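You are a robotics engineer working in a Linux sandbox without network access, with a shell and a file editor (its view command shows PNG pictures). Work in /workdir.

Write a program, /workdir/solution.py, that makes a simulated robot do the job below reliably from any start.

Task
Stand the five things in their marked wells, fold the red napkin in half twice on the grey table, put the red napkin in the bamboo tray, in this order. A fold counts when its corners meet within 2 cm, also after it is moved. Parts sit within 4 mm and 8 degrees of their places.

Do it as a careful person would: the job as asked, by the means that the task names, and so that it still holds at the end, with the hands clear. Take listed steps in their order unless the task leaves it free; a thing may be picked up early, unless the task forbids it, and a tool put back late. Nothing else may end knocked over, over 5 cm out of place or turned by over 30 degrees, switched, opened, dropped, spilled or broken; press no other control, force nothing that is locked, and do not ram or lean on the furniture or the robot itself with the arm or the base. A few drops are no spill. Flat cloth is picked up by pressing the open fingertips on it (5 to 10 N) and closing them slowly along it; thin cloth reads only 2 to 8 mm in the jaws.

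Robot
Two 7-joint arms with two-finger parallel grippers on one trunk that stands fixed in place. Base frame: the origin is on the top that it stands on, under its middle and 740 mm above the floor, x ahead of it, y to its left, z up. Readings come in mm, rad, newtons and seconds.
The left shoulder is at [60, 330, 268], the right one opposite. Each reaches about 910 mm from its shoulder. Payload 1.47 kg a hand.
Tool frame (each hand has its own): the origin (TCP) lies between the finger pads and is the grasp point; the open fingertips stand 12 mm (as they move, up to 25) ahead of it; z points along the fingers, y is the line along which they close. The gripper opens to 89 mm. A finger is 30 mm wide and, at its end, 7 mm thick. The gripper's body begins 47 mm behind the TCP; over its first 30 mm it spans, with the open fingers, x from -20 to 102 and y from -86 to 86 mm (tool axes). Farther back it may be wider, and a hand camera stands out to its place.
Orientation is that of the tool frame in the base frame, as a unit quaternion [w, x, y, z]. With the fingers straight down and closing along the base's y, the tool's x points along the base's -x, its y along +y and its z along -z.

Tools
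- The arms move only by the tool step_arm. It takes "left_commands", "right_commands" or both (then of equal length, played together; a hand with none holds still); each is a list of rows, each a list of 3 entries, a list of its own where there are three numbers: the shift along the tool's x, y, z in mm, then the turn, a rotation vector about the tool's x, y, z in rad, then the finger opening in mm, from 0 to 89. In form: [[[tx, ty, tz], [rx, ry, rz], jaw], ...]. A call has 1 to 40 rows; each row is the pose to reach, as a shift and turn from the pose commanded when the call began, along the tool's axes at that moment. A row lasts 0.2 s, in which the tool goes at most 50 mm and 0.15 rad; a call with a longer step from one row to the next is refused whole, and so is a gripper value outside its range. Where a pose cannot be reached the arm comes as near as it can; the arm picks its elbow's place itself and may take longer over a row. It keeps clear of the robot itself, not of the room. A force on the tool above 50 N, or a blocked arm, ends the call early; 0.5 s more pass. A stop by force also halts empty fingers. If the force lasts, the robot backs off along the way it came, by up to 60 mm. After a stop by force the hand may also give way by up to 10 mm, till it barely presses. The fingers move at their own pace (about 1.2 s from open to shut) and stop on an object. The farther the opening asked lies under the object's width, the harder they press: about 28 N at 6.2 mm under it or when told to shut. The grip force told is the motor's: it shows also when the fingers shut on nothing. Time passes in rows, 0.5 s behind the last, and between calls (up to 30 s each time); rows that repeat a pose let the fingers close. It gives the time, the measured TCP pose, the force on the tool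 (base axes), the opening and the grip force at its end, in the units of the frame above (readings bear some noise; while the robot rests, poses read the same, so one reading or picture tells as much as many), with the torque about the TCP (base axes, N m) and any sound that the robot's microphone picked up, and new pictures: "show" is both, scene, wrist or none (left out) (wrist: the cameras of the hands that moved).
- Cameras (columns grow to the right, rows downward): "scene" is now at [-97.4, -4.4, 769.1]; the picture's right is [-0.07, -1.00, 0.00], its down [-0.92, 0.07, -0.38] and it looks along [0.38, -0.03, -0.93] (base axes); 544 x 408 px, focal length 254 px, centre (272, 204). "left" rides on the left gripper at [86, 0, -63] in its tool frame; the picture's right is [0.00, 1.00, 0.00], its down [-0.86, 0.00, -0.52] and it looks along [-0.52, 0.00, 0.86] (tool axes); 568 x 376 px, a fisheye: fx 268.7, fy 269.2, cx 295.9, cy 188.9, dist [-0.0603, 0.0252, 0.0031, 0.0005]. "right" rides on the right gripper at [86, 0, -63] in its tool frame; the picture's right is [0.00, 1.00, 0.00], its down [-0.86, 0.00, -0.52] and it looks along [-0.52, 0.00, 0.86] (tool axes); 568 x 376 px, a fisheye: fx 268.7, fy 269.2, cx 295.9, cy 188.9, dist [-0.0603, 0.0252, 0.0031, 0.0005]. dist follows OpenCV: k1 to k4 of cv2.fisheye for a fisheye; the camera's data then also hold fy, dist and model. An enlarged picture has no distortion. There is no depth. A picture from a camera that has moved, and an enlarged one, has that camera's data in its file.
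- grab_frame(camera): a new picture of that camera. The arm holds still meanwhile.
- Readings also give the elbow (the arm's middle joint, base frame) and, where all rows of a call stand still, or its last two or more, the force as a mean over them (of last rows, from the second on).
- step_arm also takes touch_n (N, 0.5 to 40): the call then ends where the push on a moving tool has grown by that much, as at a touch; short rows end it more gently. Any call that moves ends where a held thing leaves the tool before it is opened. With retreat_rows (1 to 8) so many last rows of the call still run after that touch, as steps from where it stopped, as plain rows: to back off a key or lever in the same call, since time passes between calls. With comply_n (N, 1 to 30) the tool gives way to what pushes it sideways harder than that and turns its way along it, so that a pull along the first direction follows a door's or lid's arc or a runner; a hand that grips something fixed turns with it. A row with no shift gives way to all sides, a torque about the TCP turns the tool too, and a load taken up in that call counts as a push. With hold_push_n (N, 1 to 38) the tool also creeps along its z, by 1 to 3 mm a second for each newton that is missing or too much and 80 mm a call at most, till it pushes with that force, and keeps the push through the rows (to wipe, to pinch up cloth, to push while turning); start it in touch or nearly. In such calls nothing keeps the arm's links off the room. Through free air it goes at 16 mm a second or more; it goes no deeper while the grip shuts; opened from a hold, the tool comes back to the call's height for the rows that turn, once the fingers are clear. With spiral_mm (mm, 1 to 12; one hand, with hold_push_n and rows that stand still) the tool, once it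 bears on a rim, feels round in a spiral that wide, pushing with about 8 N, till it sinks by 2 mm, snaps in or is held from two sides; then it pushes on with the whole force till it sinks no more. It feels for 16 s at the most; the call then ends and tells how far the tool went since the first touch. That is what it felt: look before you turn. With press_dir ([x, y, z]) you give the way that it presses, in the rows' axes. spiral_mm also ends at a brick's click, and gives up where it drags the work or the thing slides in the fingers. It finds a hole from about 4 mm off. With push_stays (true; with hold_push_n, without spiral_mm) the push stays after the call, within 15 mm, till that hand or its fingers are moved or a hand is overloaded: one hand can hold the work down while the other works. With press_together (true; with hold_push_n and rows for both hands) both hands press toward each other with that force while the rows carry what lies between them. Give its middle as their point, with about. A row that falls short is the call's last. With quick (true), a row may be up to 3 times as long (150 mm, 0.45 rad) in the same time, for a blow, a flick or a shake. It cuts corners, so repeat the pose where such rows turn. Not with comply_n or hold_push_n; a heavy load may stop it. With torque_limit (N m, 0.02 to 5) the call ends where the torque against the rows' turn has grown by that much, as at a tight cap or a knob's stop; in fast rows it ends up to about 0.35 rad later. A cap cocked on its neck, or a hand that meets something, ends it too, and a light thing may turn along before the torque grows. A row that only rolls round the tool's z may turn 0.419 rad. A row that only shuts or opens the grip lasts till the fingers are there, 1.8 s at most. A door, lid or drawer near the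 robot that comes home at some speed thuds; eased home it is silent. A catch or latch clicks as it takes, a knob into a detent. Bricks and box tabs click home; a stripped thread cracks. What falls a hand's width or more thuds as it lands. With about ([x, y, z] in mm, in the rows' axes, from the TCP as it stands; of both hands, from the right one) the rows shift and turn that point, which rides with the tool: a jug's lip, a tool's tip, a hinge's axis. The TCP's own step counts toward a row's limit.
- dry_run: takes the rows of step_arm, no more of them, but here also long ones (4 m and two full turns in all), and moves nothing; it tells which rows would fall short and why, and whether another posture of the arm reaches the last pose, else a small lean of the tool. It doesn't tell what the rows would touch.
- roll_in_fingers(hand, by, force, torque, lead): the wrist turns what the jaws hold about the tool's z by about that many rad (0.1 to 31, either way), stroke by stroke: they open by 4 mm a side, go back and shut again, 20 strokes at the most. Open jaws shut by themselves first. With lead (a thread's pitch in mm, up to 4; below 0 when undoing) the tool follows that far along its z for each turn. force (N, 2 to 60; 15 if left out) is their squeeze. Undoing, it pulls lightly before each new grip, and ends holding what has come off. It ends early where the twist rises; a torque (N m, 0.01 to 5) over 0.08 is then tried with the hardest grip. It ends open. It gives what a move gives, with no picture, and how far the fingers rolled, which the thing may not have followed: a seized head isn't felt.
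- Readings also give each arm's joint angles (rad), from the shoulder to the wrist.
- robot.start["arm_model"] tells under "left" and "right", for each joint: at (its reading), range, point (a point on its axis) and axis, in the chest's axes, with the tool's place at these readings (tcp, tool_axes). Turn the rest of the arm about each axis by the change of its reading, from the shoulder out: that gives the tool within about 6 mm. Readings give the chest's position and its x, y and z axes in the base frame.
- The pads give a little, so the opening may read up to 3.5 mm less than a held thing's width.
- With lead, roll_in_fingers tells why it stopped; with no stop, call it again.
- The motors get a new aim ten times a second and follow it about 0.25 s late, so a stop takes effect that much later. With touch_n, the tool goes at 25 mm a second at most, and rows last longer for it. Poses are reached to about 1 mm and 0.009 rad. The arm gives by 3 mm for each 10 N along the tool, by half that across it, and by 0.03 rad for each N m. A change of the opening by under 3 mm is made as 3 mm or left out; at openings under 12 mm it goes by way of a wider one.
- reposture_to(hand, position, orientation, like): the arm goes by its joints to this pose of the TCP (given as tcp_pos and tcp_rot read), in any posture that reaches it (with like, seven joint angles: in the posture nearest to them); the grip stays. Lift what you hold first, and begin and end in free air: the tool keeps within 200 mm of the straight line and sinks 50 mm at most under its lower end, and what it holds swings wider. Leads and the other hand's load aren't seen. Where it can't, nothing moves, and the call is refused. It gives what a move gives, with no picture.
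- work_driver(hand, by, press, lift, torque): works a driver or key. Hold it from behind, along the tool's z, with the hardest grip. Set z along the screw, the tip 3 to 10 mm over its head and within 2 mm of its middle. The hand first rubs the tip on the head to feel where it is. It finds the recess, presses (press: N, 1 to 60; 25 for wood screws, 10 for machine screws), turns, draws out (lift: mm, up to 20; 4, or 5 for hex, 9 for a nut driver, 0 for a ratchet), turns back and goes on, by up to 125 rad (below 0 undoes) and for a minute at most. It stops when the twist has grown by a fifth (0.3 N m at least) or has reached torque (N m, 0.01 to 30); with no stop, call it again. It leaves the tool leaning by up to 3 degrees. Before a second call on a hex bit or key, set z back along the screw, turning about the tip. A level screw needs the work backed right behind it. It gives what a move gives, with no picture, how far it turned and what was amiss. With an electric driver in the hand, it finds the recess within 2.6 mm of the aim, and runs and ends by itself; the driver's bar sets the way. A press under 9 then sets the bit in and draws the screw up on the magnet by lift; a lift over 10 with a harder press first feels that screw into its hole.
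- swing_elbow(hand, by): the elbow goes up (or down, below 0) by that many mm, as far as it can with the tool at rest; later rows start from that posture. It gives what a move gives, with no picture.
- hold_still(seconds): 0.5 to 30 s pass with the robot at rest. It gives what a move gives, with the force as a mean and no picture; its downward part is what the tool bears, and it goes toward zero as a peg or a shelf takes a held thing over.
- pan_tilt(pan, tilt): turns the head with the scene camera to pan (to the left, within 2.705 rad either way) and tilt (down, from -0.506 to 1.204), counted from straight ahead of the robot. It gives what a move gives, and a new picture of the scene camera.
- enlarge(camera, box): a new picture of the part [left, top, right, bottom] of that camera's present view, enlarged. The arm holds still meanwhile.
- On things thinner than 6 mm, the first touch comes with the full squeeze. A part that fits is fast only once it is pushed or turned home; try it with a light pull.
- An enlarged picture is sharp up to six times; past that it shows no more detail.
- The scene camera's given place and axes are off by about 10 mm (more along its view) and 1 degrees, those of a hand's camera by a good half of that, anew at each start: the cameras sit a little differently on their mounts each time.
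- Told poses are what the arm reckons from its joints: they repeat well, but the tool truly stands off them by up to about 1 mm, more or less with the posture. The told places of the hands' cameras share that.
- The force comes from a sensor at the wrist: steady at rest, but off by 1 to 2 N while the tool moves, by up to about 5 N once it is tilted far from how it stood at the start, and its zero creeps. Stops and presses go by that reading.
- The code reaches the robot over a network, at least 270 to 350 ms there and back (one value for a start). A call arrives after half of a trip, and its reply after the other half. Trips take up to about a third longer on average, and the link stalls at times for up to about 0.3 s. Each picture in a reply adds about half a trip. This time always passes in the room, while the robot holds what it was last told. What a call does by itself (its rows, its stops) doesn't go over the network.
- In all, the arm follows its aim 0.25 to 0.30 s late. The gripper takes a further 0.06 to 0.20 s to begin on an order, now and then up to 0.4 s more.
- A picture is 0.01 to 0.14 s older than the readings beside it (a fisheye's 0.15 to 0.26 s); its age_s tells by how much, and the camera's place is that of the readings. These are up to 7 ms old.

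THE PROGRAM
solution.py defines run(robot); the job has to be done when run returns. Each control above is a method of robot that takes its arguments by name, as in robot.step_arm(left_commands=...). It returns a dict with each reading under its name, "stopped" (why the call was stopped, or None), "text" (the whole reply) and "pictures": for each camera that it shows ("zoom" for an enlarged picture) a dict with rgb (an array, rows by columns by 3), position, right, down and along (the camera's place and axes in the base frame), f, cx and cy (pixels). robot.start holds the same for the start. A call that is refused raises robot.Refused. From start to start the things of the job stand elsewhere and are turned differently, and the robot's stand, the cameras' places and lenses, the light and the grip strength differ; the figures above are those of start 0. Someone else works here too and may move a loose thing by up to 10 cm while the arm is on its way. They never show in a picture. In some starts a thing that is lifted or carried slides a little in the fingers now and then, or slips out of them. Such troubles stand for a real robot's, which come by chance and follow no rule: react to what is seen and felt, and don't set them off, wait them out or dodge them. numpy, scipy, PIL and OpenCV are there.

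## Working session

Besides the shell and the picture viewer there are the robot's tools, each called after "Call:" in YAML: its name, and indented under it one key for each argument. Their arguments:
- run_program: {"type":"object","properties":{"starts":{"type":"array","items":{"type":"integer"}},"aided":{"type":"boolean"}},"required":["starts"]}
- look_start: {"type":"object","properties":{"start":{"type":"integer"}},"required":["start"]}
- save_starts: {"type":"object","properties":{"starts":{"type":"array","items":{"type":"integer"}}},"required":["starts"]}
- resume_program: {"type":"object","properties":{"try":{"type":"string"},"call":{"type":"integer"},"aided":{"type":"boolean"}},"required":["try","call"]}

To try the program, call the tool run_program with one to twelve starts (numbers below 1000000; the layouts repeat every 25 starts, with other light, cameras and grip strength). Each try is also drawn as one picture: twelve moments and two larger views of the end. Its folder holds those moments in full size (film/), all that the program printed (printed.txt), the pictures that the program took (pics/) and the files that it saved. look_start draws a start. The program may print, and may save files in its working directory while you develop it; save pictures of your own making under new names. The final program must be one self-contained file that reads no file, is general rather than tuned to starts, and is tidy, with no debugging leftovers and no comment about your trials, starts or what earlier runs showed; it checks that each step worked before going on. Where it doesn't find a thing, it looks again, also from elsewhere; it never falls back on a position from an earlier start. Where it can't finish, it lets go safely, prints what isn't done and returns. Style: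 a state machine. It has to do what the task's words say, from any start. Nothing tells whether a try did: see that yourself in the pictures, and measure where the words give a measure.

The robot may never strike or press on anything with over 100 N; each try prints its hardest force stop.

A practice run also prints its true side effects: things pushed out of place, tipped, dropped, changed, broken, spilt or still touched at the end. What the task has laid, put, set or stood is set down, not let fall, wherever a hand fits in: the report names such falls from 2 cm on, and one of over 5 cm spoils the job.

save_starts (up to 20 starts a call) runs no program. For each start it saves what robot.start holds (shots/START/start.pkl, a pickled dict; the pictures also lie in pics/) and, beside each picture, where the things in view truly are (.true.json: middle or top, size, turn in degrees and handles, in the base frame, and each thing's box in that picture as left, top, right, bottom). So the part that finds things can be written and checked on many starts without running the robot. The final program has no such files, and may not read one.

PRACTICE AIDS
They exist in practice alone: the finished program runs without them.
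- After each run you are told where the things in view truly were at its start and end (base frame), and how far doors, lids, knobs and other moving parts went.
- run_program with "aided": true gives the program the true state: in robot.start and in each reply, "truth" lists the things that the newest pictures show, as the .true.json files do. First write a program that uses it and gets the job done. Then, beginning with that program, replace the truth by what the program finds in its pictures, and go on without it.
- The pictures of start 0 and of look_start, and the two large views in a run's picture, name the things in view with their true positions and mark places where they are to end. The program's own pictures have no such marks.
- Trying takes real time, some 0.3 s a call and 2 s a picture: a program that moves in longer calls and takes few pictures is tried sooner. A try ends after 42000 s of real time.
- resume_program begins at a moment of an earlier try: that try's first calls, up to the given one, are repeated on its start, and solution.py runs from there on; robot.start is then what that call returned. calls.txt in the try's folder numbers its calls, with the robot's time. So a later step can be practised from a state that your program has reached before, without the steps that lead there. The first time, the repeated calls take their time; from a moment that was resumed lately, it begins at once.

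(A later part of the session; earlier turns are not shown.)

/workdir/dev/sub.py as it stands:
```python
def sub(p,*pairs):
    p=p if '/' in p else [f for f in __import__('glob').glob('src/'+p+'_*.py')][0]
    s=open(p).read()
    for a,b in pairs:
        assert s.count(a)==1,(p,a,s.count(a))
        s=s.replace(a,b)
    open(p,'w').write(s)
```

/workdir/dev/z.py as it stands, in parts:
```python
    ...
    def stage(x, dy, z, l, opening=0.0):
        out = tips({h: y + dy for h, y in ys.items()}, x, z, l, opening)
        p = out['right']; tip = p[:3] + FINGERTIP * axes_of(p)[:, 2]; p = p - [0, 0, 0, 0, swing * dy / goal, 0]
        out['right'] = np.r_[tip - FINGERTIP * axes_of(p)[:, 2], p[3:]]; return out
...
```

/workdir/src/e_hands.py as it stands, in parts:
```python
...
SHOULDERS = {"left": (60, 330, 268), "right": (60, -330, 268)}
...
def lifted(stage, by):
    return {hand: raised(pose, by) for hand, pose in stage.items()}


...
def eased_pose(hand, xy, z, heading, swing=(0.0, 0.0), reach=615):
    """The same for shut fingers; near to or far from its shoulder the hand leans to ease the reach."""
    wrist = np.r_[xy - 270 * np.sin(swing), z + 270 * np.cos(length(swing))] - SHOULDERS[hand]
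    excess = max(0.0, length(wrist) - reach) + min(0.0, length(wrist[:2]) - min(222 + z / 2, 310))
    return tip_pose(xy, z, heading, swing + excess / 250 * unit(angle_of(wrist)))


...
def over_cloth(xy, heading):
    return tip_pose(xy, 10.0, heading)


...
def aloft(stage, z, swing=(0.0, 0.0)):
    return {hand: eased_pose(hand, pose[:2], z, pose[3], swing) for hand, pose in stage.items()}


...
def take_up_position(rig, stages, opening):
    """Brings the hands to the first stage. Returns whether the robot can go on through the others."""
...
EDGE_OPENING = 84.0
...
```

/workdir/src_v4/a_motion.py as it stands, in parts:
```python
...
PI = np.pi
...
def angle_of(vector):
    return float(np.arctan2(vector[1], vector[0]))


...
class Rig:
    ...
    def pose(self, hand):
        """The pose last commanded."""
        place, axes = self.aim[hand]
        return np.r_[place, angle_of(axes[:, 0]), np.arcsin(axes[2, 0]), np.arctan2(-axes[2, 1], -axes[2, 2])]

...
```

```bash
cd /workdir && sed -n 300,600p src/f_job.py
```

```text
            raise Trouble(f"the {kind.name} is not in the fingers")
        return self.carry

    def carry(self):
        way = carry_poses(self.held, self.grip, self.well_of(self.held), PLACING_HEADING + self.tray[2])
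        self.rig.move({"right": way}, 35)
        if not self.still_held():
            raise Trouble(f"the {self.held.name} has left the fingers")
        return self.place

    def aim_at_well(self):
        """The pose that has the held thing's foot over its well, from one picture of both."""
        rig, kind = self.rig, self.held
        number, pose = self.wells[kind.label], rig.pose("right")
        top = pose[:2] + kind.reach * unit(pose[3])
        view = rig.look("right", np.vstack([
            at_height(top + ring(8) * (kind.top + 10), CARRY_HEIGHT + kind.height),
            at_height(self.well_of(kind) + ring(8) * (kind.top + 20), WELL_TOP)]))
        well = find_wells(view, self.tray, [number], 6).get(number)
        top = trace_top(view, kind, top, CARRY_HEIGHT, 6.0, np.ones(view.rgb.shape[:2], np.float32))
        if well is None or top is None:
            raise Trouble(f"the {kind.name} and its well do not both show")
        self.tray[:2] += well - self.well_of(kind)
        foot = top - kind.height * (rig.measured("right")[1] @ self.upright)[:2]
        return shifted(pose, well - foot)

    def lower_to(self, seat):
        """Lowers the held thing by touch, more firmly once it has entered its well. Returns what is lacking."""
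        for force in (3, 9):
            self.rig.feel({"right": [raised(seat, -4)]}, 2.5, force)
            if not self.still_held():
                raise Trouble(f"the {self.held.name} has left the fingers")
            lacking = self.rig.measured("right")[0][2] - seat[2]
            if not SEATED < lacking < WELL_TOP - TRAY_FLOOR - 4.5:
                break
        return lacking

    def place(self):
        """Stands the thing in its well; where it meets the rim, it is tried round the spot where it sank farthest."""
        rig, kind, above = self.rig, self.held, self.aim_at_well()
        low = raised(above, WELL_TOP + 8 - CARRY_HEIGHT)
        rig.move({"right": [above, raised(low, 10)]}, 25)
        least, offsets = np.inf, [np.zeros(2)]
        while offsets:
            offset = offsets.pop(0)
            rig.move({"right": [shifted(low, offset)]}, 5)
            lacking = self.lower_to(raised(shifted(above, offset), TRAY_FLOOR - CARRY_HEIGHT))
            if lacking < SEATED:
                rig.set_jaws(["right"], 2 * kind.radius + 12)
                rig.move({"right": [shifted(above, offset)]}, 25)
                return self.check_seat
            rig.move({"right": [shifted(low, offset)]}, 10)
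            if lacking < least - 2:
                least, offsets = lacking, [*(offset + 2.0 * ring(6)), *(offset + 4.2 * ring(10))]
        raise Trouble(f"the {kind.name} does not go into its well")

    def check_seat(self):
        """Looks for the thing's top over its well, from farther back if it does not show."""
        rig, kind, self.held = self.rig, self.held, None
        pose = rig.pose("right")
        for back, up in ((0, 0), (40, 20), (20, 70)):
            rig.travel("right", raised(shifted(pose, -back * unit(pose[3])), up), 89 if back else None)
            top = trace_top(rig.look("right"), kind, self.well_of(kind), TRAY_FLOOR, 5.0)
            if top is not None and length(top - self.well_of(kind)) < 5:
                self.waiting, self.in_doubt = [other for other in self.waiting if other.name != kind.name], False
                return self.survey_things if self.waiting else self.feel_table_edge
        raise Trouble(f"the {kind.name} does not show in its well")

    # ---- the napkin

    def free_limit(self):
        """The y up to which the table is free for the napkin."""
        return min(100.0, on_tray(self.tray, corners_of(-TRAY_SIZE / 2, TRAY_SIZE / 2))[:, 1].min() - 35)

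    def feel_table_edge(self):
        """Finds the table's front edge with the side of the shut fingers."""
        rig, y = self.rig, self.free_limit() - 300
        for x in () if self.front else (540, 590, 640):
            below = tip_pose((x, y), -10, 0.0)
            rig.travel("right", hovering(below), 0)
            rig.move({"right": [raised(below, 45)]})
            if not rig.feel({"right": [below]}, 5, 3) and rig.feel({"right": [shifted(below, (-110, 0))]}, 4, 2):
                self.front = rig.measured("right")[0][0] - 15
            rig.move({"right": [shifted(raised(rig.pose("right"), 6), (6, 0)), hovering(rig.pose("right"))]})
            if self.front:
                break
        if not self.front:
            raise Trouble("the table's front edge is not to be felt")
        return self.survey_napkin

    def safe_ways(self, plans):
        """The ways to carry out the plans that keep the hands off the tray and what stands in it."""
        seated = np.c_[at_height(on_tray(self.tray, WELLS), 52), WELL_RADII + 10]
        rim = evenly(on_tray(self.tray, corners_of(*TRAY_OPEN)), 5.0)
        return roomiest(self.rig, [plan for plan in plans if all(
            pose[0] + 12 + 16 * abs(np.sin(pose[3])) < self.front and length(rim - pose[:2]).min() > 42
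            for pose in plan.pinches.values())], seated)

    def napkin_outlines(self, poses, count, z=1.0):
        """The napkin's outline from that many of the poses."""
        self.rig.park_left()
        outlines = []
        for pose in (*poses, *OVERVIEWS):
            self.rig.travel("right", pose, 89)
            outline = napkin_outline(self.rig.look("right"), z)
            outlines += [] if outline is None else [outline]
            if len(outlines) == count:
                return outlines
        raise Trouble("the napkin does not show")

    def survey_napkin(self):
        """Checks the folds that were made; without any, checks whether the napkin lies open."""
        if self.folds:
            self.outline, = self.napkin_outlines(LOOKOUTS[1:], 1, 2.0 * self.folds)
            self.corners = folded_corners(self.outline, self.folds, self.front)
            if self.corners is not None:
                if self.folds == 2 and not self.turned:
                    return self.turn_round
                if length(self.corners[:2] - self.jutting_side()).max() > 5 + self.slides + 2 * self.scoops:
                    return self.slide_out
                self.slides = 0
                return self.fold_again if self.folds == 1 else self.stow
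            self.folds = 0
        first, self.outline, last = self.napkin_outlines(LOOKOUTS, 3)
        self.tips = tips_of(self.outline, (first, last))
        slack = 1.5 * sum(area > 0.97 * SIDE ** 2 for area in self.areas[-4:])
        return self.fold_once if lies_open(self.outline, slack) else self.spread

    def reach_for(self, plans):
        """Brings the hands over the pinches of the first plan that the robot can carry out."""
        for plan in islice(plans, 10):
            if take_up_position(self.rig, plan.stages(), PINCH_OPENING):
                self.check_unmoved(next(reversed(plan.pinches)))
                return plan
        return None

    def check_unmoved(self, hand):
        if has_moved(self.rig.look(hand), self.outline, 25 if self.folds or lies_open(self.outline) else 55):
            raise Trouble("the napkin is not where it was seen")

    def times_held(self, plan):
        return self.repeats * (length(middle_of(plan.pinches) - self.last_hold) < 70)

    def ways_to_spread(self):
        """By a smooth side, over the table's edge if it can be; or else by what seems an edge; where
        that has not helped for a while, with one hand. A side that was just held would keep its flaws."""
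        outline, table = self.outline, (self.front, self.free_limit())
        plans = [(stray + 7 * (plan.course.way != PI) + 20 * self.times_held(plan), plan)
                 for stray, *pair in smooth_sides(outline, self.tips)
                 for plan in side_spreadings(*pair, *table) if self.times_held(plan) < 2]
        for _, plan in sorted(plans, key=lambda entry: entry[0]):
            yield from self.safe_ways([plan])[:2]
        if len(self.areas) % 4 or max(self.areas[-2:]) > 0.55 * SIDE ** 2:
            for insets, held in (((55, 80), 0), ((55, 105), 1)):
                for pair, inset in product(likely_edges(outline, self.tips)[:7], insets):
                    plans = rough_spreadings(outline, *pair, inset, *table)
                    yield from self.safe_ways(plan for plan in plans if self.times_held(plan) <= held)[:1]
        for tip in sorted(self.tips, key=lambda tip: -tip.trust):
            yield from self.safe_ways(draggings(corner_pinch(tip, 1), table[1]))[:1]
        yield from self.safe_ways(draggings(over_cloth(outline.mean(0), PI / 2), table[1]))

    def spread(self):
        """Hangs the napkin from an edge, pulls it taut and lays it out on the table."""
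        rig = self.rig
        self.areas.append(area_of(self.outline))
        if len(self.areas) > MOST_SPREADS:
            return None
        plan = self.reach_for(self.ways_to_spread())
        if plan is None:
            raise Trouble("there is no way to take hold of the napkin")
        take_hold(rig, plan)
        carry_cloth(rig, plan.lifting(), 45)
        rig.feel(goals_of(plan.laying(plan.widest)[0]), 4, 2.5)
        taut = length(span_of(below(stage_of(rig, plan.pinches))))
        carry_cloth(rig, plan.laying(taut - 5), 35)
        self.repeats, self.last_hold = self.times_held(plan) + 1, middle_of(stage_of(rig, plan.pinches))
        smooth_out(rig, plan.pinches)
        lift_off(rig, plan.pinches)
        return self.survey_napkin

    def fold_once(self):
        """Lifts the napkin by its middle line and lays it down doubled, along x."""
        rig, y = self.rig, self.free_limit() - 205
        plan = self.reach_for(way for ends in middle_lines(self.outline, self.tips)
                              for way in self.safe_ways(halvings(ends, y))[:2])
        if plan is None:
            return self.spread
        take_hold(rig, plan)
        carry_cloth(rig, plan.lifting(), 25)
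        carry_cloth(rig, plan.laying(plan.widest), 25)
        self.repeats, self.last_hold = 2, middle_of(stage_of(rig, HANDS))
        rig.set_jaws(HANDS, 26)
        lift_off(rig, HANDS, (0, -26))
        self.folds = 1
        return self.survey_napkin

    def jutting_side(self):
        """Where the folded napkin's front side has to lie to be taken by its faces."""
        side, x = self.corners[:2], self.front + OVERHANG
        middle, half = np.clip(side[:, 1].mean(), -45, self.free_limit() - 90), length(side[1] - side[0]) / 2
        return np.array([[x, middle - half], [x, middle + half]])

    def slide_out(self):
        """Presses on the folded napkin and slides it until its end juts over the table's front edge."""
        rig = self.rig
        self.slides += 1
        inward = SIDE / self.folds - 50 if self.corners[:2, 0].mean() > self.front + OVERHANG else 50
        start, end = pressing_stage(self.corners[:2], inward), pressing_stage(self.jutting_side(), inward)
        if not take_up_position(rig, [lifted(start, 125), start, end], 30):
            self.folds = 0
            raise Trouble("there is no way to slide the napkin")
        self.check_unmoved("right")
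        rig.move(goals_of(lifted(start, 25), start), 35)
        work_on_cloth(rig, start, end, (30, 30), 4)
        lift_off(rig, HANDS)
        return self.survey_napkin

    def take_jutting_end(self):
        """Returns where the fingertips hold the napkin's front end.

        Where the jaws do not read the thickness of its layers, they let it go again and None is returned.
        """
        rig = self.rig
        places = {hand: np.array([self.front + 5, y]) for hand, (_, y) in side_places(self.corners[:2]).items()}
        if not take_up_position(rig, scooping(places), EDGE_OPENING):
            raise Trouble("the hands cannot reach under the napkin")
        self.check_unmoved("right")
        scoop_up(rig, places)
        excess = np.array([rig.gap(hand) for hand in HANDS]) - LAYER * 2 ** self.folds
        least = -0.7 * self.folds
        if np.all((excess > least) & (excess < 2.2)) or self.scoops >= MOST_SCOOPS and excess.min() > least:
            self.scoops = 0
            return places
        let_go(rig, places, SCOOP_HEIGHT, SCOOP_LEAN)
        self.scoops += 1
        if self.scoops > MOST_SCOOPS:
            raise Trouble("the napkin's layers are not in the fingers")
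        return None

    def fold_again(self):
        """Turns the jutting end over, so that its loose corners come onto those of the other end.

        What the fingers have drawn in while they shut shows in how far the other end has followed.
        """
        rig, places = self.rig, side_places(self.corners[:1:-1])
        head, tail = [edges_at(self.outline, corner) for corner in self.corners[1:3]]
        head[0] = max(head[0], tail[0] + SIDE + 1)
        start = self.take_jutting_end()
        if start is None:
            return self.survey_napkin
        end = moved(places, *(tail - places["left"] + (head - start["left"]) * (1, -1) + (5, 0)))
        carry_cloth(rig, turning_over(start, moved(end, 16))[:3], 25)
        outline = napkin_outline(rig.look("right"), 2.0)
        drawn = np.zeros(2) if outline is None else edges_at(outline, tail + (8, 0)) - tail
        end = moved(end, 2 * drawn[0], drawn[1])
        carry_cloth(rig, turning_over(start, end)[3:], 25)
        let_go(rig, end, 16, -0.2)
        self.folds, self.turned = 2, False
        return self.survey_napkin

    def turn_round(self):
        """Presses on the twice folded napkin and turns it until its loose corners lie in front."""
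        rig, middle = self.rig, self.corners.mean(0)
        heading = angle_of(middle - rig.arms["right"].foot) + PI / 2
        turn = PI / 2 + angle_of(self.corners[1] - self.corners[0])
        start, halfway, end = [{"right": over_cloth(middle, heading - share * turn)} for share in (0, 0.5, 1)]
        if not take_up_position(rig, [lifted(start, 125), start, halfway, end], EDGE_OPENING):
            raise Trouble("there is no way to turn the napkin")
        self.check_unmoved("right")
        rig.move(goals_of(lifted(start, 25), start), 35)
        work_on_cloth(rig, start, end, (EDGE_OPENING, EDGE_OPENING), 5)
        lift_off(rig, start)
        self.turned = True
        return self.survey_napkin

    def stow(self):
        """Takes the folded napkin by its loose corners and lays it in the tray."""
        rig = self.rig
        self.sight_tray()
        start = self.take_jutting_end()
        if start is None:
            return self.survey_napkin
        end = side_places(on_tray(self.tray, np.array([[90, -103], [90, 63]])))
        carry_cloth(rig, stowing(start, end), 28)
        let_go(rig, end, TRAY_FLOOR + 15, 0.4)
        return self.check_tray

    def check_tray(self):
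        outline, = self.napkin_outlines(LOOKOUTS[::-1], 1, TRAY_FLOOR + 4)
        self.stowed = beyond_tray(self.tray, outline).max() < 5 and folded_corners(outline, 2, self.front) is not None
        return None if self.stowed else self.survey_napkin


def run(robot):
    Job(robot).run()
```

```bash
cd /workdir && cat dev/t54.py dev/t56.py dev/t51.py dev/t57.py dev/lib.py dev/sub.py
```

```text
exec(open('dev/lib.py').read())
class Fake:
    start=S0; Refused=RuntimeError
def why(rig,goals,obstacles):
    names=['hover','pinch','drawn']+[f'lift{i}' for i in range(6)]+[f'lay{i}' for i in range(6)]
    joints={h:rig.arms[h].posture(p[0]) for h,p in goals.items()}; room=np.inf; at=''
    for k in range(len(goals['left'])):
        tr=paced({h:p[max(k-1,0)] for h,p in goals.items()},{h:[p[k]] for h,p in goals.items()},70)
        for stage in zip(*tr.values()):
            for h,pose in zip(tr,stage):
                if joints[h] is None: return f'{h} no posture'
                j=rig.arms[h].solve(pose,joints[h])
                if j is None: return f'{h} unreachable at {names[k]} j={joints[h]}'
                if not rig.arms[h].is_sound(j): return f'{h} wall at {names[k]}'
                joints[h]=j
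                if rig.arms[h].foot_room(pose,44)<FOOT_ROOM: return f'{h} foot at {names[k]}'
            arms=[rig.arms[h].balls(joints[h]) for h in joints]; r=room_between(*arms)
            if r<room: room,at=r,names[k]
            if room_between(np.vstack(arms),np.vstack([obstacles,MAST_BALLS]))<0: return f'obstacle at {names[k]}'
    return f'room {room:.0f} at {at}'
if __name__=='__main__':
  for d in load('pics/surv062.pkl'):
    s=int(d['run'].split('start')[1])
    if (s,d['k']) not in eval(sys.argv[1]): continue
    job=Job(Fake()); job.front=500.6; job.tray=np.array([300.5,270.,0.]); a,o,b=d['outlines']; tips=tips_of(o,(a,b))
    seated = np.c_[at_height(on_tray(job.tray, WELLS), 52), WELL_RADII + 10]
    for stray,f,t in smooth_sides(o,tips):
        m=(f.place+t.place)/2-o.mean(0); side=['front','left ','back ','right'][int(round(angle_of(m)/(PI/2)))%4]
        if side!=sys.argv[2]: continue
        print(s,d['k'],side,f.place,t.place)
        for plan in side_spreadings(f,t,job.front,job.free_limit())[:int(sys.argv[3])]:
            for w in plan.turned_hands(): print('   ',round(plan.course.way,1),[p[[0,1,3]].round(1).tolist() for p in w.pinches.values()],why(job.rig,goals_of(*w.stages()),seated))
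exec(open('dev/lib.py').read())
D=[d for f in ('057','058','060','062') for d in load(f'pics/surv{f}.pkl')]
R=[];ims=[]
def flaw(o):
    q,stray=square_of(o); sides=length(q-np.roll(q,1,0))
    return max(stray-1.5,distances(q,o).max(),np.abs(sides-SIDE).max()-1.5)
for d in D:
    o=d['outlines'][1]; a=area_of(o)/SIDE**2
    if a<0.96 or d['true'] is None: continue
    c=d['true']; q,stray=square_of(o); sides=length(q-np.roll(q,1,0))
    if np.abs(sides-SIDE).max()>13 or stray>19: continue
    errs=np.array([length(c-np.r_[p,1]).min() for p in q])
    # outward bulge near corners
    bul=[]
    for i in range(4):
        near=o[length(o-q[i])<60]; out=[]
        for j,s in ((1,-1),(-1,1)):
            w=q[(i+j)%4]-q[i]; loc=turned(near-q[i],-angle_of(w)); m=(loc[:,0]>8)&(np.abs(loc[:,1])<loc[:,0]); y=loc[m,1]*s
            out.append(np.ptp(y) if len(y) else 99)
        bul.append(max(out))
    R.append((errs.max(),f"{d['run'][:3]} {d['run'].split('start')[1]:2} {d['k']} err {errs.round().astype(int)} zmax {c[:,2].max():.0f} flaws {np.round([flaw(x) for x in d['outlines']],1)} ptp {np.round(bul).astype(int)}"))
    v=view(d['view']); i=errs.argmax(); P=Plan(q[i]-50,q[i]+50,0.6); im=np.ascontiguousarray(np.clip(P.draw(v,v.rgb,1.0)[::-1,::-1]*1.2,0,255))
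    px=lambda p:tuple(int(a) for a in (np.array(im.shape[1::-1])-1-P.pixel_of(p[:2])))
    for p in c: cv2.circle(im,px(p),2,(0,255,0),-1)
    cv2.putText(im,f"{d['run'].split('start')[1]} {d['k']} e{errs.max():.0f}",(2,12),0,0.45,(255,255,0),1); ims.append((errs.max(),im))
for r in sorted(R): print(r[1])
save(tile([i for _,i in sorted(ims,key=lambda e:e[0])],10))
exec(open('dev/lib.py').read())
for r,V in load('pics/first.pkl'):
    v=view(V[0]); s=int(r.split('start')[1]); 
    t=[t for d in V for t in d['truth'] or [] if t['name']=='taste tray']
    m=np.array([300.,[v for k,v in t[0].items() if k.startswith('top') or k=='middle'][0][1]]) if t else np.array([300.,270])
    def col(lo,hi): return np.median(Plan(lo,hi,5.).draw(v,v.rgb,10).reshape(-1,3),0)
    tr=col(m-(40,100),m+(120,100)); tb=col((380,40),(480,80)); fl=col((540,0),(640,300))
    f=lambda c:(round(float(np.log(np.sqrt((c[0]+8)*(c[1]+8))/(c[2]+8))),2))
    print(r,tr,tb,fl,'tint',round(f(tr)-f(tb),2),round(f(fl)-f(tb),2),'G',round(tr[1]/tb[1],2),round(fl[1]/tb[1],2), find_tray(v)-np.r_[m,0])
exec(open('dev/lib.py').read())
class Fake:
    start=S0; Refused=RuntimeError
V=[d for d in views_of('062_start50') if d['tag']=='survey_things'][-6:]
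job=Job(Fake()); job.tray=np.array([300.,270,0]); job.wells={'SALT':0,'PEPPER':1,'OIL':2,'PICKS':3,'WATER':4}; kind=KINDS[4]; job.waiting=[kind]
plan=Plan((-70,-560),(540,395),2.0)
free = np.all([length(plan.places - post) > radius for post, radius in (((0, 0), 120), (job.rig.arms["left"].foot, 145), (job.rig.arms["right"].foot, 75),*[(job.well_of(k), 38) for k in KINDS if k not in job.waiting])], axis=0)
views=[view(d) for d in V]
print(find_things(views,[kind],plan,free))
for k in KINDS: print(k.label,find_fallen(views,k,plan,free,np.radians(np.arange(0,180,12))))
save(tile([v.rgb for v in views],3))
job.places={}
for x in range(140,-80,-20):
    row=''
    for y in range(-520,40,20):
        n=0
        for turn in np.arange(4)*PI/4:
            n+=any(job.has_room(kind,fallen_grip(kind,np.array([x,y],float),0,h,p)) for p in (FALLEN_PITCH,0.1,0.5) for h in (turn,turn+PI))
        row+=str(n)
    print(f'{x:4}',row)
import pickle,json,time,glob,sys
for f in sorted(glob.glob('src/*.py')): exec(open(f).read())
np.set_printoptions(precision=2, suppress=True, linewidth=170)
def load(p): return pickle.load(open(p,'rb'))
def things(s):
    th={}
    for c in ['scene','left','right']:
        for t in json.load(open(f'shots/{s%25}/pics/000_{c}.true.json'))['things']: th.setdefault(t['name'],t)
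    return th
def view(d,fix=None): return View(d['picture'],d['fix'] if fix is None else fix,d['hand'])
def save(im,name='a'): cv2.imwrite(f'pics/{name}.png',np.clip(im,0,255).astype('u1')[:,:,::-1])
def tile(ims,cols):
    H=max(i.shape[0] for i in ims);W=max(i.shape[1] for i in ims)
    ims=[np.pad(i,((0,H-i.shape[0]),(0,W-i.shape[1]),(0,0))) for i in ims]
    while len(ims)%cols: ims.append(ims[0]*0)
    return np.vstack([np.hstack(ims[i:i+cols]) for i in range(0,len(ims),cols)])
S0=load('shots/0/start.pkl'); ARMS={h:Arm(S0['arm_model'][h],np.array(S0['chest position'])) for h in HANDS}

def views_of(run):
    V=[d for f in sorted(glob.glob(f'runs/{run}/views*.pkl')) for d in load(f)]
    for d in V:
        if d['picture']['rgb'].ndim<3: d['picture']['rgb']=cv2.imdecode(d['picture']['rgb'],1)
    return V
def sub(p,*pairs):
    p=p if '/' in p else [f for f in __import__('glob').glob('src/'+p+'_*.py')][0]
    s=open(p).read()
    for a,b in pairs:
        assert s.count(a)==1,(p,a,s.count(a))
        s=s.replace(a,b)
    open(p,'w').write(s)
```

```bash
cd /workdir && cat dev/t52.py dev/t20.py dev/t46.py; cat dev/spy.py dev/trace.py; nproc
```

```text
import re,ast,glob,sys,numpy as np
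np.set_printoptions(precision=0,suppress=True)
L=np.linalg.norm
rows=[]
for f in sorted(g for r in sys.argv[1:] for g in glob.glob(f'runs/{r}_*/log.txt')):
    last=None;p=None;g=None;k=0
    for l in open(f):
        if l.startswith('Trouble'): p=None
        if l.startswith('   TRUE'):
            c=np.array(ast.literal_eval(re.search(r'\[\[.*\]\]',l).group(0)),float)
            if p and p[0]!='half' and len(p[1])==2 and g: rows.append((f[5:-8],k,last,p,g,c))
            last=c;p=None
        m=re.match(r'   pinch (\w+) (\{.*\})',l)
        if m: p=(m.group(1),ast.literal_eval(m.group(2)));k+=1;g=None
        m=re.match(r'   pinched (\[.*\])',l)
        if m: g=ast.literal_eval(m.group(1))
for r,k,c0,(kind,P),g,c in rows:
    a,b=P['left'][3],P['right'][3]
    if (a-b)%2==0: continue
    d0=L(c0[a,:2]-c0[b,:2]); 
    ta,tb=(2*a-b)%4,(2*b-a)%4
    clean=abs(d0-331)<7 and max(c0[a,2],c0[b,2])<5 and all(29<=P[h][4]<=42 for h in P) and max(g)<2.6
    u=c[a,:2]-c[b,:2]; w=L(u); u/=w; m=(c[a,:2]+c[b,:2])/2; v=np.array([-u[1],u[0]]); v*=np.sign(v@(c[ta,:2]-m))
    way='edge' if kind=='edge' else '+y' if m[1]>0 else '-y'
    loc=lambda i,s:(round(s*u@(c[i,:2]-m)-166),round(v@(c[i,:2]-m)-332),int(c[i,2]))
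    cen=c0[:,:2].mean(0); inw=lambda h:'in ' if np.cos(P[h][1]-np.arctan2(*(cen-P[h][0])[::-1]))>0 else 'out'
    m0=(c0[a,:2]+c0[b,:2])/2-cen; side=['front','left ','back ','right'][int(round(np.arctan2(m0[1],m0[0])/(np.pi/2)))%4]
    print('CLEAN' if clean else 'dirty',way.ljust(4),side,r[:3],r[9:].ljust(2),k,'held',a,b,inw('left'),inw('right'),'w',round(d0),'->',round(w),'z',int(c[a,2]),int(c[b,2]),'| trail',round(L(c[ta,:2]-c[tb,:2])),loc(ta,1),loc(tb,-1), '| before',round(L(c0[ta,:2]-c0[tb,:2])),round(L(c0[ta,:2]-c0[a,:2])),round(L(c0[b,:2]-c0[tb,:2])))
exec(open('dev/lib.py').read())
import os
def surveys(run):
    V=[d for d in views_of(run) if d['tag']=='survey_napkin']; out=[]
    for a,b,c in zip(V,V[1:],V[2:]):
        if all(length(d['hand'][0]-L[:3])<9 for d,L in zip((a,b,c),LOOKOUTS)): out.append((a,b,c))
    return out
if __name__=='__main__':
    data=[]
    for r in sys.argv[2:]:
      for d in sorted(glob.glob(f'runs/{r}*')):
        run=os.path.basename(d)
        for k,tri in enumerate(surveys(run)):
            o=[napkin_outline(view(x)) for x in tri]
            if any(x is None for x in o): continue
            t=[t for t in tri[1]['truth'] or [] if t['name']=='red napkin']
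            data.append(dict(run=run,k=k,n=tri[1]['n'],outlines=o,true=np.array(t[0]['own_corners']) if t else None,view=tri[1]))
    pickle.dump(data,open(sys.argv[1],'wb')); print(len(data))
# offline: which spread is planned for each surveyed state, given the last hold
exec(open('dev/lib.py').read())
class Fake:
    start=S0; Refused=RuntimeError
ims=[]; P=Plan((110,-330),(530,130),2.4)
for d in [d for f in ('057','058','060') for d in load(f'pics/surv{f}.pkl')]:
    if not eval(sys.argv[1]): continue
    s=int(d['run'].split('start')[1]); job=Job(Fake()); job.front=500.6; job.tray=np.array([300.5,things(s)['bamboo tray']['centre'][1] if 'bamboo tray' in things(s) else 270,0.])
    pin=[l for l in open(f"runs/{d['run']}/log.txt") if l.startswith('   pinch ')]
    if d['k'] and d['k']<=len(pin):
        job.repeats=1; job.last_hold=np.array([165,job.free_limit()-166]) if 'edge' in pin[d['k']-1] else np.array([325,job.free_limit()-25])
    a,o,b=d['outlines']; job.outline=o; job.tips=tips_of(o,(a,b)); job.areas=[area_of(o)]; t0=time.time()
    if lies_open(o): plan=next((w for e in middle_lines(o,job.tips) for w in job.safe_ways(halvings(e,job.free_limit()-205))),None); what='fold'
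    else: plan=next(job.ways_to_spread(),None); what='one' if plan and len(plan.pinches)==1 else 'none' if not plan else ('edge' if plan.course.way==PI else 'y+' if plan.course.way>0 else 'y-')+('F' if any(1 for _,*p in smooth_sides(o,job.tips) for q in side_spreadings(*p,job.front,job.free_limit()) if q.widest==plan.widest) else 'R')
    v=view(d['view']); im=np.ascontiguousarray(np.clip(P.draw(v,v.rgb,1.0)[::-1,::-1]*1.25,0,255)); px=lambda p:tuple(int(a) for a in (np.array(im.shape[1::-1])-1-P.pixel_of(p[:2])))
    if plan:
        for h,p in plan.pinches.items():
            u=22*unit(p[3]+PI/2); cv2.line(im,px(p[:2]-u),px(p[:2]+u),(0,255,255) if h=='left' else (255,255,255),2)
    for c in d['true']: cv2.circle(im,px(c),2,(0,255,0),-1)
    cv2.putText(im,f"{s} {d['k']} {what}",(2,12),0,0.4,(255,255,0),1); ims.append(im)
save(tile(ims,9),sys.argv[2] if sys.argv[2:] else 'a')
# dev: extra pictures around the face grip and the releases
def snap(rig, tag, hands=('left',), jaw=True):
    old = getattr(rig, 'tag', '')
    for hand in hands:
        rig.tag = tag
        if jaw:
            r = rig.robot.enlarge(camera=hand, box=[110, 90, 480, 340]); v = r['pictures']['zoom']
            VIEWS.append(dict(picture=dict(v, rgb=cv2.imencode('.png', np.asarray(v['rgb'], np.uint8))[1]), n=rig.robot.n, tag=tag))
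        else: rig.look(hand)
    rig.tag = old; t = rig.robot.true('red napkin')
    if t: c = np.array(t['own_corners']); print('   SNAP', tag, c.astype(int).tolist(), 'max', length(c[:, None] - c).max().round(), [rig.gap(h) for h in HANDS])
_play = Rig.play
def _play2(self, tracks, jaws=None, **o):
    if jaws and len(tracks) == 2 and np.ndim(jaws['left']) and len(jaws['left']) == 14 and jaws['left'][0] > 70: snap(self, 'before', HANDS)
    return _play(self, tracks, jaws, **o)
Rig.play = _play2
_scoop2 = scoop_up
def scoop_up(rig, *a):
    try: return _scoop2(rig, *a)
    finally: snap(rig, 'scooped', HANDS)
_letgo = let_go
def let_go(rig, *a):
    snap(rig, 'down'); _letgo(rig, *a); snap(rig, 'laid', jaw=False)
# dev: traces states and key functions
def _wrap_state(name):
    f = getattr(Job, name)
    def g(self, *a):
        self.rig.tag = name; print('STATE', name, self.rig.reading['clock'], 'call', self.rig.robot.n)
        return f(self, *a)
    g.__name__ = name; setattr(Job, name, g)
for _n in 'recover locate_tray measure_wells survey_things pick carry place check_seat feel_table_edge survey_napkin spread fold_once slide_out fold_again turn_round stow check_tray lay_down stand_up take_back flick'.split():
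    if hasattr(Job, _n): _wrap_state(_n)
_outl = Job.napkin_outlines
def _outl2(self, *a):
    o = _outl(self, *a); t = self.rig.robot.true('red napkin')
    if t:
        c = np.array(t['own_corners']); print('   TRUE', c.astype(int).tolist(), t['lies_open'], 'top', t['top_z'], 'max', length(c[:, None] - c).max().round())
    sq, stray = square_of(o[len(o) // 2]); print('   square', sq.round().astype(int).tolist(), 'sides', length(sq - np.roll(sq, 1, 0)).round(), 'stray', round(stray, 1), 'area', round(area_of(o[len(o) // 2]) / SIDE ** 2, 2), 'front', self.front)
    self.rig.robot.nap = t
    return o
Job.napkin_outlines = _outl2
_hold = take_hold
def take_hold(rig, plan):
    t = getattr(rig.robot, 'nap', None); pinches = plan.pinches
    c = np.array(t['own_corners']) if isinstance(t, dict) else np.zeros((1, 3))
    print('   pinch', 'edge' if plan.course.way == PI else 'half' if plan.course.lean else 'y', {h: (p[:2].round().tolist(), float(round(p[3], 1)), 'corner', int(length(c[:, :2] - p[:2]).argmin()), round(length(c[:, :2] - p[:2]).min())) for h, p in pinches.items()})
    try: _hold(rig, plan)
    finally: print('   pinched', [rig.gap(h) for h in pinches])
_scoop = scoop_up
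def scoop_up(rig, *a):
    try: return _scoop(rig, *a)
    finally: print('   scooped', [rig.gap(h) for h in HANDS])
_feel = Rig.feel
def _feel2(self, goals, *a):
    r = _feel(self, goals, *a)
    print('   feel', r, [(self.measured(h)[0].round(1).tolist(), float(round(self.measured(h)[0][2] - goals[h][-1][2], 1)), self.force(h).tolist()) for h in goals]); return r
Rig.feel = _feel2
_tt = trace_top
def trace_top(view, kind, place, floor, *a):
    r = _tt(view, kind, place, floor, *a); print('   top', kind.label, floor, None if r is None else r - place); return r
_ea = edges_at
def edges_at(o, c):
    r = _ea(o, c); print('   edges', c, r); return r
def main(robot):
    job = Job(robot)
    if 'VARY' in globals(): VARY(robot)
    if robot.start['clock'] > 5:
        job.rig.fix['right'] = FIX; job.waiting = []; job.tray = np.array([300.5, TRAY_Y, 0.]); job.wells = {'x': 0}
        job.locate_tray = RESUME(job) if 'RESUME' in globals() else job.locate_tray
    job.run()
run = dev_run(main)
2
```

```bash
cd /workdir && cp -r src src_v5 && python3 - <<'E'
import sys; sys.path.insert(0,'dev')
from sub import sub
sub('f',('''        heading = angle_of(middle - rig.arms["right"].foot) + PI / 2
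        turn = PI / 2 + angle_of(self.corners[1] - self.corners[0])
        start, halfway, end = [{"right": over_cloth(middle, heading - share * turn)} for share in (0, 0.5, 1)]
        if not take_up_position(rig, [lifted(start, 125), start, halfway, end], EDGE_OPENING):
''','''        turn = OVERTURN * (PI / 2 + angle_of(self.corners[1] - self.corners[0]))
        heading = angle_of(middle - rig.arms["right"].foot) + turn / 2
        start, *way, end = [{"right": over_cloth(middle, heading - share * turn)} for share in (0, 0.4, 0.75, 1)]
        if not take_up_position(rig, [lifted(start, 125), start, *way], EDGE_OPENING):
'''),
('MOST_TROUBLES = 14\n','OVERTURN = 1.1                  # cloth lags behind the fingertips that turn it\nMOST_TROUBLES = 14\n'),
('stray + 7 * (plan','stray + 14 * (plan'))
sub('e',('''def aloft(stage, z, swing=(0.0, 0.0)):
    return {hand: eased_pose(hand, pose[:2], z, pose[3], swing) for hand, pose in stage.items()}
''','''def aloft(stage, z, swing=(0.0, 0.0)):
    """The stage at that height. A hand that reaches far across leans, so that its wrist stays on its own side."""
    def leaning(hand, y):
        side = np.sign(SHOULDERS[hand][1])
        return np.array(swing) - (0, side * np.clip((-side * y - 120) / 330, 0, 0.35))

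    return {hand: eased_pose(hand, pose[:2], z, pose[3], leaning(hand, pose[1])) for hand, pose in stage.items()}
'''))
E
python3 dev/t54.py "[(47,2),(48,3),(53,3),(58,2),(52,2)]" right 1; grep -n "turn_round" -A12 runs/062_start58/log.txt | head -40
```

```text
47 2 right [ 154.92 -234.03] [ 489.38 -235.84]
    3.1 [[191.2, -227.8, 1.3], [454.6, -224.0, -4.6]] room 44 at drawn
    3.1 [[191.2, -227.8, 1.3], [454.6, -224.0, -1.5]] right wall at lay4
    3.1 [[191.2, -227.8, 4.5], [454.6, -224.0, -4.6]] room 41 at pinch
    3.1 [[191.2, -227.8, 4.5], [454.6, -224.0, -1.5]] right wall at lay4
48 3 right [ 155.56 -225.94] [ 493.39 -222.4 ]
    3.1 [[191.7, -219.0, 1.4], [458.7, -210.2, -4.7]] room 47 at drawn
    3.1 [[191.7, -219.0, 1.4], [458.7, -210.2, -1.5]] right wall at lay4
    3.1 [[191.7, -219.0, 4.5], [458.7, -210.2, -4.7]] room 45 at pinch
    3.1 [[191.7, -219.0, 4.5], [458.7, -210.2, -1.5]] right wall at lay4
52 2 right [ 157.9  -230.92] [ 486. -218.]
    3.1 [[188.8, -211.0, 1.8], [452.0, -204.0, -4.7]] room 46 at drawn
    3.1 [[188.8, -211.0, 1.8], [452.0, -204.0, -1.6]] right wall at lay4
    3.1 [[188.8, -211.0, 4.9], [452.0, -204.0, -4.7]] room 46 at drawn
    3.1 [[188.8, -211.0, 4.9], [452.0, -204.0, -1.6]] right wall at lay4
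53 3 right [ 161.11 -244.24] [ 486.79 -186.89]
    3.1 [[193.1, -226.0, 1.7], [450.7, -180.0, -4.5]] room 39 at lift0
    3.1 [[193.1, -226.0, 1.7], [450.7, -180.0, -1.4]] right wall at lay4
    3.1 [[193.1, -226.0, 4.8], [450.7, -180.0, -4.5]] room 38 at lift0
    3.1 [[193.1, -226.0, 4.8], [450.7, -180.0, -1.4]] right wall at lay4
58 2 right [ 154.66 -218.94] [ 486.2  -211.03]
    3.1 [[190.3, -210.0, 1.4], [450.9, -200.9, -4.6]] room 44 at drawn
    3.1 [[190.3, -210.0, 1.4], [450.9, -200.9, -1.5]] right wall at lay4
    3.1 [[190.3, -210.0, 4.6], [450.9, -200.9, -4.6]] room 44 at drawn
    3.1 [[190.3, -210.0, 4.6], [450.9, -200.9, -1.5]] right wall at lay4
125:STATE turn_round 920.6 call 407
126-STATE survey_napkin 940.3 call 415
127-   TRUE [[382, -56, 7], [381, -52, 1], [388, -54, 2], [376, -54, 3]] 0.26 top 18.0 max 12.0
128-   square [[155, 13], [238, -137], [385, -55], [305, 88]] sides [168. 171. 168. 164.] stray 2.1 area 0.26 front 501.5
129-STATE slide_out 948.9 call 419
130-STATE survey_napkin 984.3 call 430
131-   TRUE [[511, -71, 5], [513, -66, -1], [518, -72, 0], [508, -66, 2]] 0.27 top 18.0 max 12.0
132-   square [[344, 94], [349, -75], [517, -71], [512, 94]] sides [168. 169. 169. 165.] stray 2.7 area 0.26 front 501.5
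133-STATE slide_out 1000.1 call 435
134-STATE survey_napkin 1024.2 call 444
135-   TRUE [[521, -72, 2], [521, -67, -9], [526, -73, -8], [517, -67, -1]] 0.26 top 18.0 max 13.0
136-   square [[359, -71], [523, -72], [525, 93], [359, 98]] sides [169. 164. 166. 165.] stray 3.2 area 0.25 front 501.5
137-STATE stow 1040.1 call 449
```

```bash
cd /workdir && python3 dev/t56.py
```

```text
060 36 1 err [7 4 4 3] zmax 4 flaws [37.1  3.4 40.9] ptp [4 3 4 3]
062 56 2 err [5 6 7 3] zmax 1 flaws [56.1  8.9 49.3] ptp [3 2 9 4]
060 43 2 err [5 7 5 5] zmax 6 flaws [45.7  7.3 50. ] ptp [3 2 5 4]
062 55 2 err [5 8 7 6] zmax 3 flaws [22.5  9.3 27.9] ptp [3 2 2 9]
060 43 3 err [8 7 3 4] zmax 6 flaws [46.4  6.7 50.6] ptp [3 2 5 4]
060 37 4 err [8 8 2 7] zmax 1 flaws [38.3  7.2 41.8] ptp [4 2 5 4]
058 13 4 err [4 7 8 4] zmax 4 flaws [38.  10.1 39.7] ptp [3 4 5 9]
062 52 3 err [9 2 2 6] zmax 1 flaws [18.7  7.6 22.9] ptp [5 4 3 4]
060 36 5 err [9 8 3 8] zmax 3 flaws [38.8  5.5 39.7] ptp [3 3 2 5]
058 19 5 err [9 4 5 5] zmax 5 flaws [37.1  7.3 43.4] ptp [4 6 6 5]
062 47 8 err [6 9 7 3] zmax 2 flaws [35.6  6.1 36.9] ptp [3 2 5 3]
062 54 4 err [9 6 4 2] zmax 1 flaws [37.1  4.4 41.3] ptp [5 4 4 6]
058 13 5 err [3 9 8 4] zmax 4 flaws [38.2  6.6 41. ] ptp [5 5 3 5]
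060 41 6 err [ 8 11  7  4] zmax 1 flaws [42.5  7.4 45.8] ptp [4 4 4 4]
058 0  4 err [ 7 11  4  6] zmax 7 flaws [33.   4.6 39.3] ptp [4 2 2 3]
060 37 3 err [ 9 12 10  2] zmax 1 flaws [39.6  9.  40.1] ptp [3 6 5 5]
062 48 8 err [12  8  2  6] zmax 1 flaws [60.1  7.3 42.2] ptp [6 4 3 5]
060 42 6 err [ 9 12  6  3] zmax 8 flaws [36.6  5.4 40.5] ptp [6 6 2 3]
060 45 6 err [ 2  8 13  6] zmax 11 flaws [36.   9.4 37.3] ptp [6 4 4 7]
062 51 3 err [ 8  3  5 13] zmax 5 flaws [12.1  7.  13.9] ptp [6 3 4 5]
058 9  5 err [ 6 12 14  1] zmax 11 flaws [34.7  6.4 39.8] ptp [5 5 2 7]
060 45 5 err [14  8  4  3] zmax 10 flaws [33.4  8.8 34. ] ptp [7 6 4 2]
062 49 7 err [11 15 15  3] zmax 11 flaws [47.9  9.9 39.9] ptp [9 3 7 4]
058 16 5 err [ 8  7 15  8] zmax 12 flaws [28.   8.1 33.9] ptp [3 6 5 2]
058 17 5 err [15 12  4  3] zmax 9 flaws [42.4 11.4 43.4] ptp [5 9 8 5]
060 41 5 err [16 12  3 10] zmax 2 flaws [47.4 10.1 52.1] ptp [9 4 3 3]
060 39 6 err [10  8 16  5] zmax 12 flaws [42.5 11.2 42.8] ptp [5 2 9 3]
062 53 7 err [10  4 16  3] zmax 11 flaws [37.2 11.3 36.8] ptp [ 5  2 13  4]
060 39 7 err [10  9 17  6] zmax 12 flaws [39.3 11.4 42.6] ptp [5 2 9 4]
062 49 2 err [ 9  5 17  3] zmax 11 flaws [52.  11.1 41.8] ptp [7 3 8 4]
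060 38 3 err [ 6  3 18  9] zmax 10 flaws [34.9 11.9 34.2] ptp [7 2 8 7]
060 38 4 err [ 2  3  5 18] zmax 10 flaws [43.3 11.6 44.9] ptp [ 3  2  2 10]
062 58 7 err [11  5 18  5] zmax 13 flaws [39.  10.9 42.4] ptp [ 6  3 11  4]
060 38 5 err [ 4  2  4 19] zmax 10 flaws [43.5 11.9 45.7] ptp [ 3  3  3 11]
060 45 4 err [14  4  0 19] zmax 8 flaws [19.5 10.2 26.2] ptp [9 3 4 9]
062 49 3 err [20  8  7  2] zmax 1 flaws [39.4 15.8 38.9] ptp [14  5  5  2]
062 58 6 err [ 3  5 21  6] zmax 14 flaws [44.3 11.9 45.5] ptp [ 4  3 11  4]
062 48 5 err [12  6  5 22] zmax 1 flaws [33.6 13.9 29.3] ptp [ 3  4  2 11]
058 23 4 err [23  8  3  5] zmax 16 flaws [39.  12.3 42.3] ptp [11  2 16  6]
062 49 4 err [ 4 24  6  2] zmax 3 flaws [26.3 16.6 31.9] ptp [ 3 17  4  4]
058 17 4 err [28  2  3 11] zmax 9 flaws [41.9  9.3 39. ] ptp [5 2 4 5]
058 23 3 err [10 29  8  7] zmax 22 flaws [42.1 14.3 48.3] ptp [ 4  8 15  4]
062 48 7 err [ 6 29  7  3] zmax 1 flaws [55.9  7.  45.5] ptp [ 4 12  2  3]
062 47 6 err [36 10  6  7] zmax 4 flaws [15.2 11.7 19.2] ptp [13  4  3  3]
```

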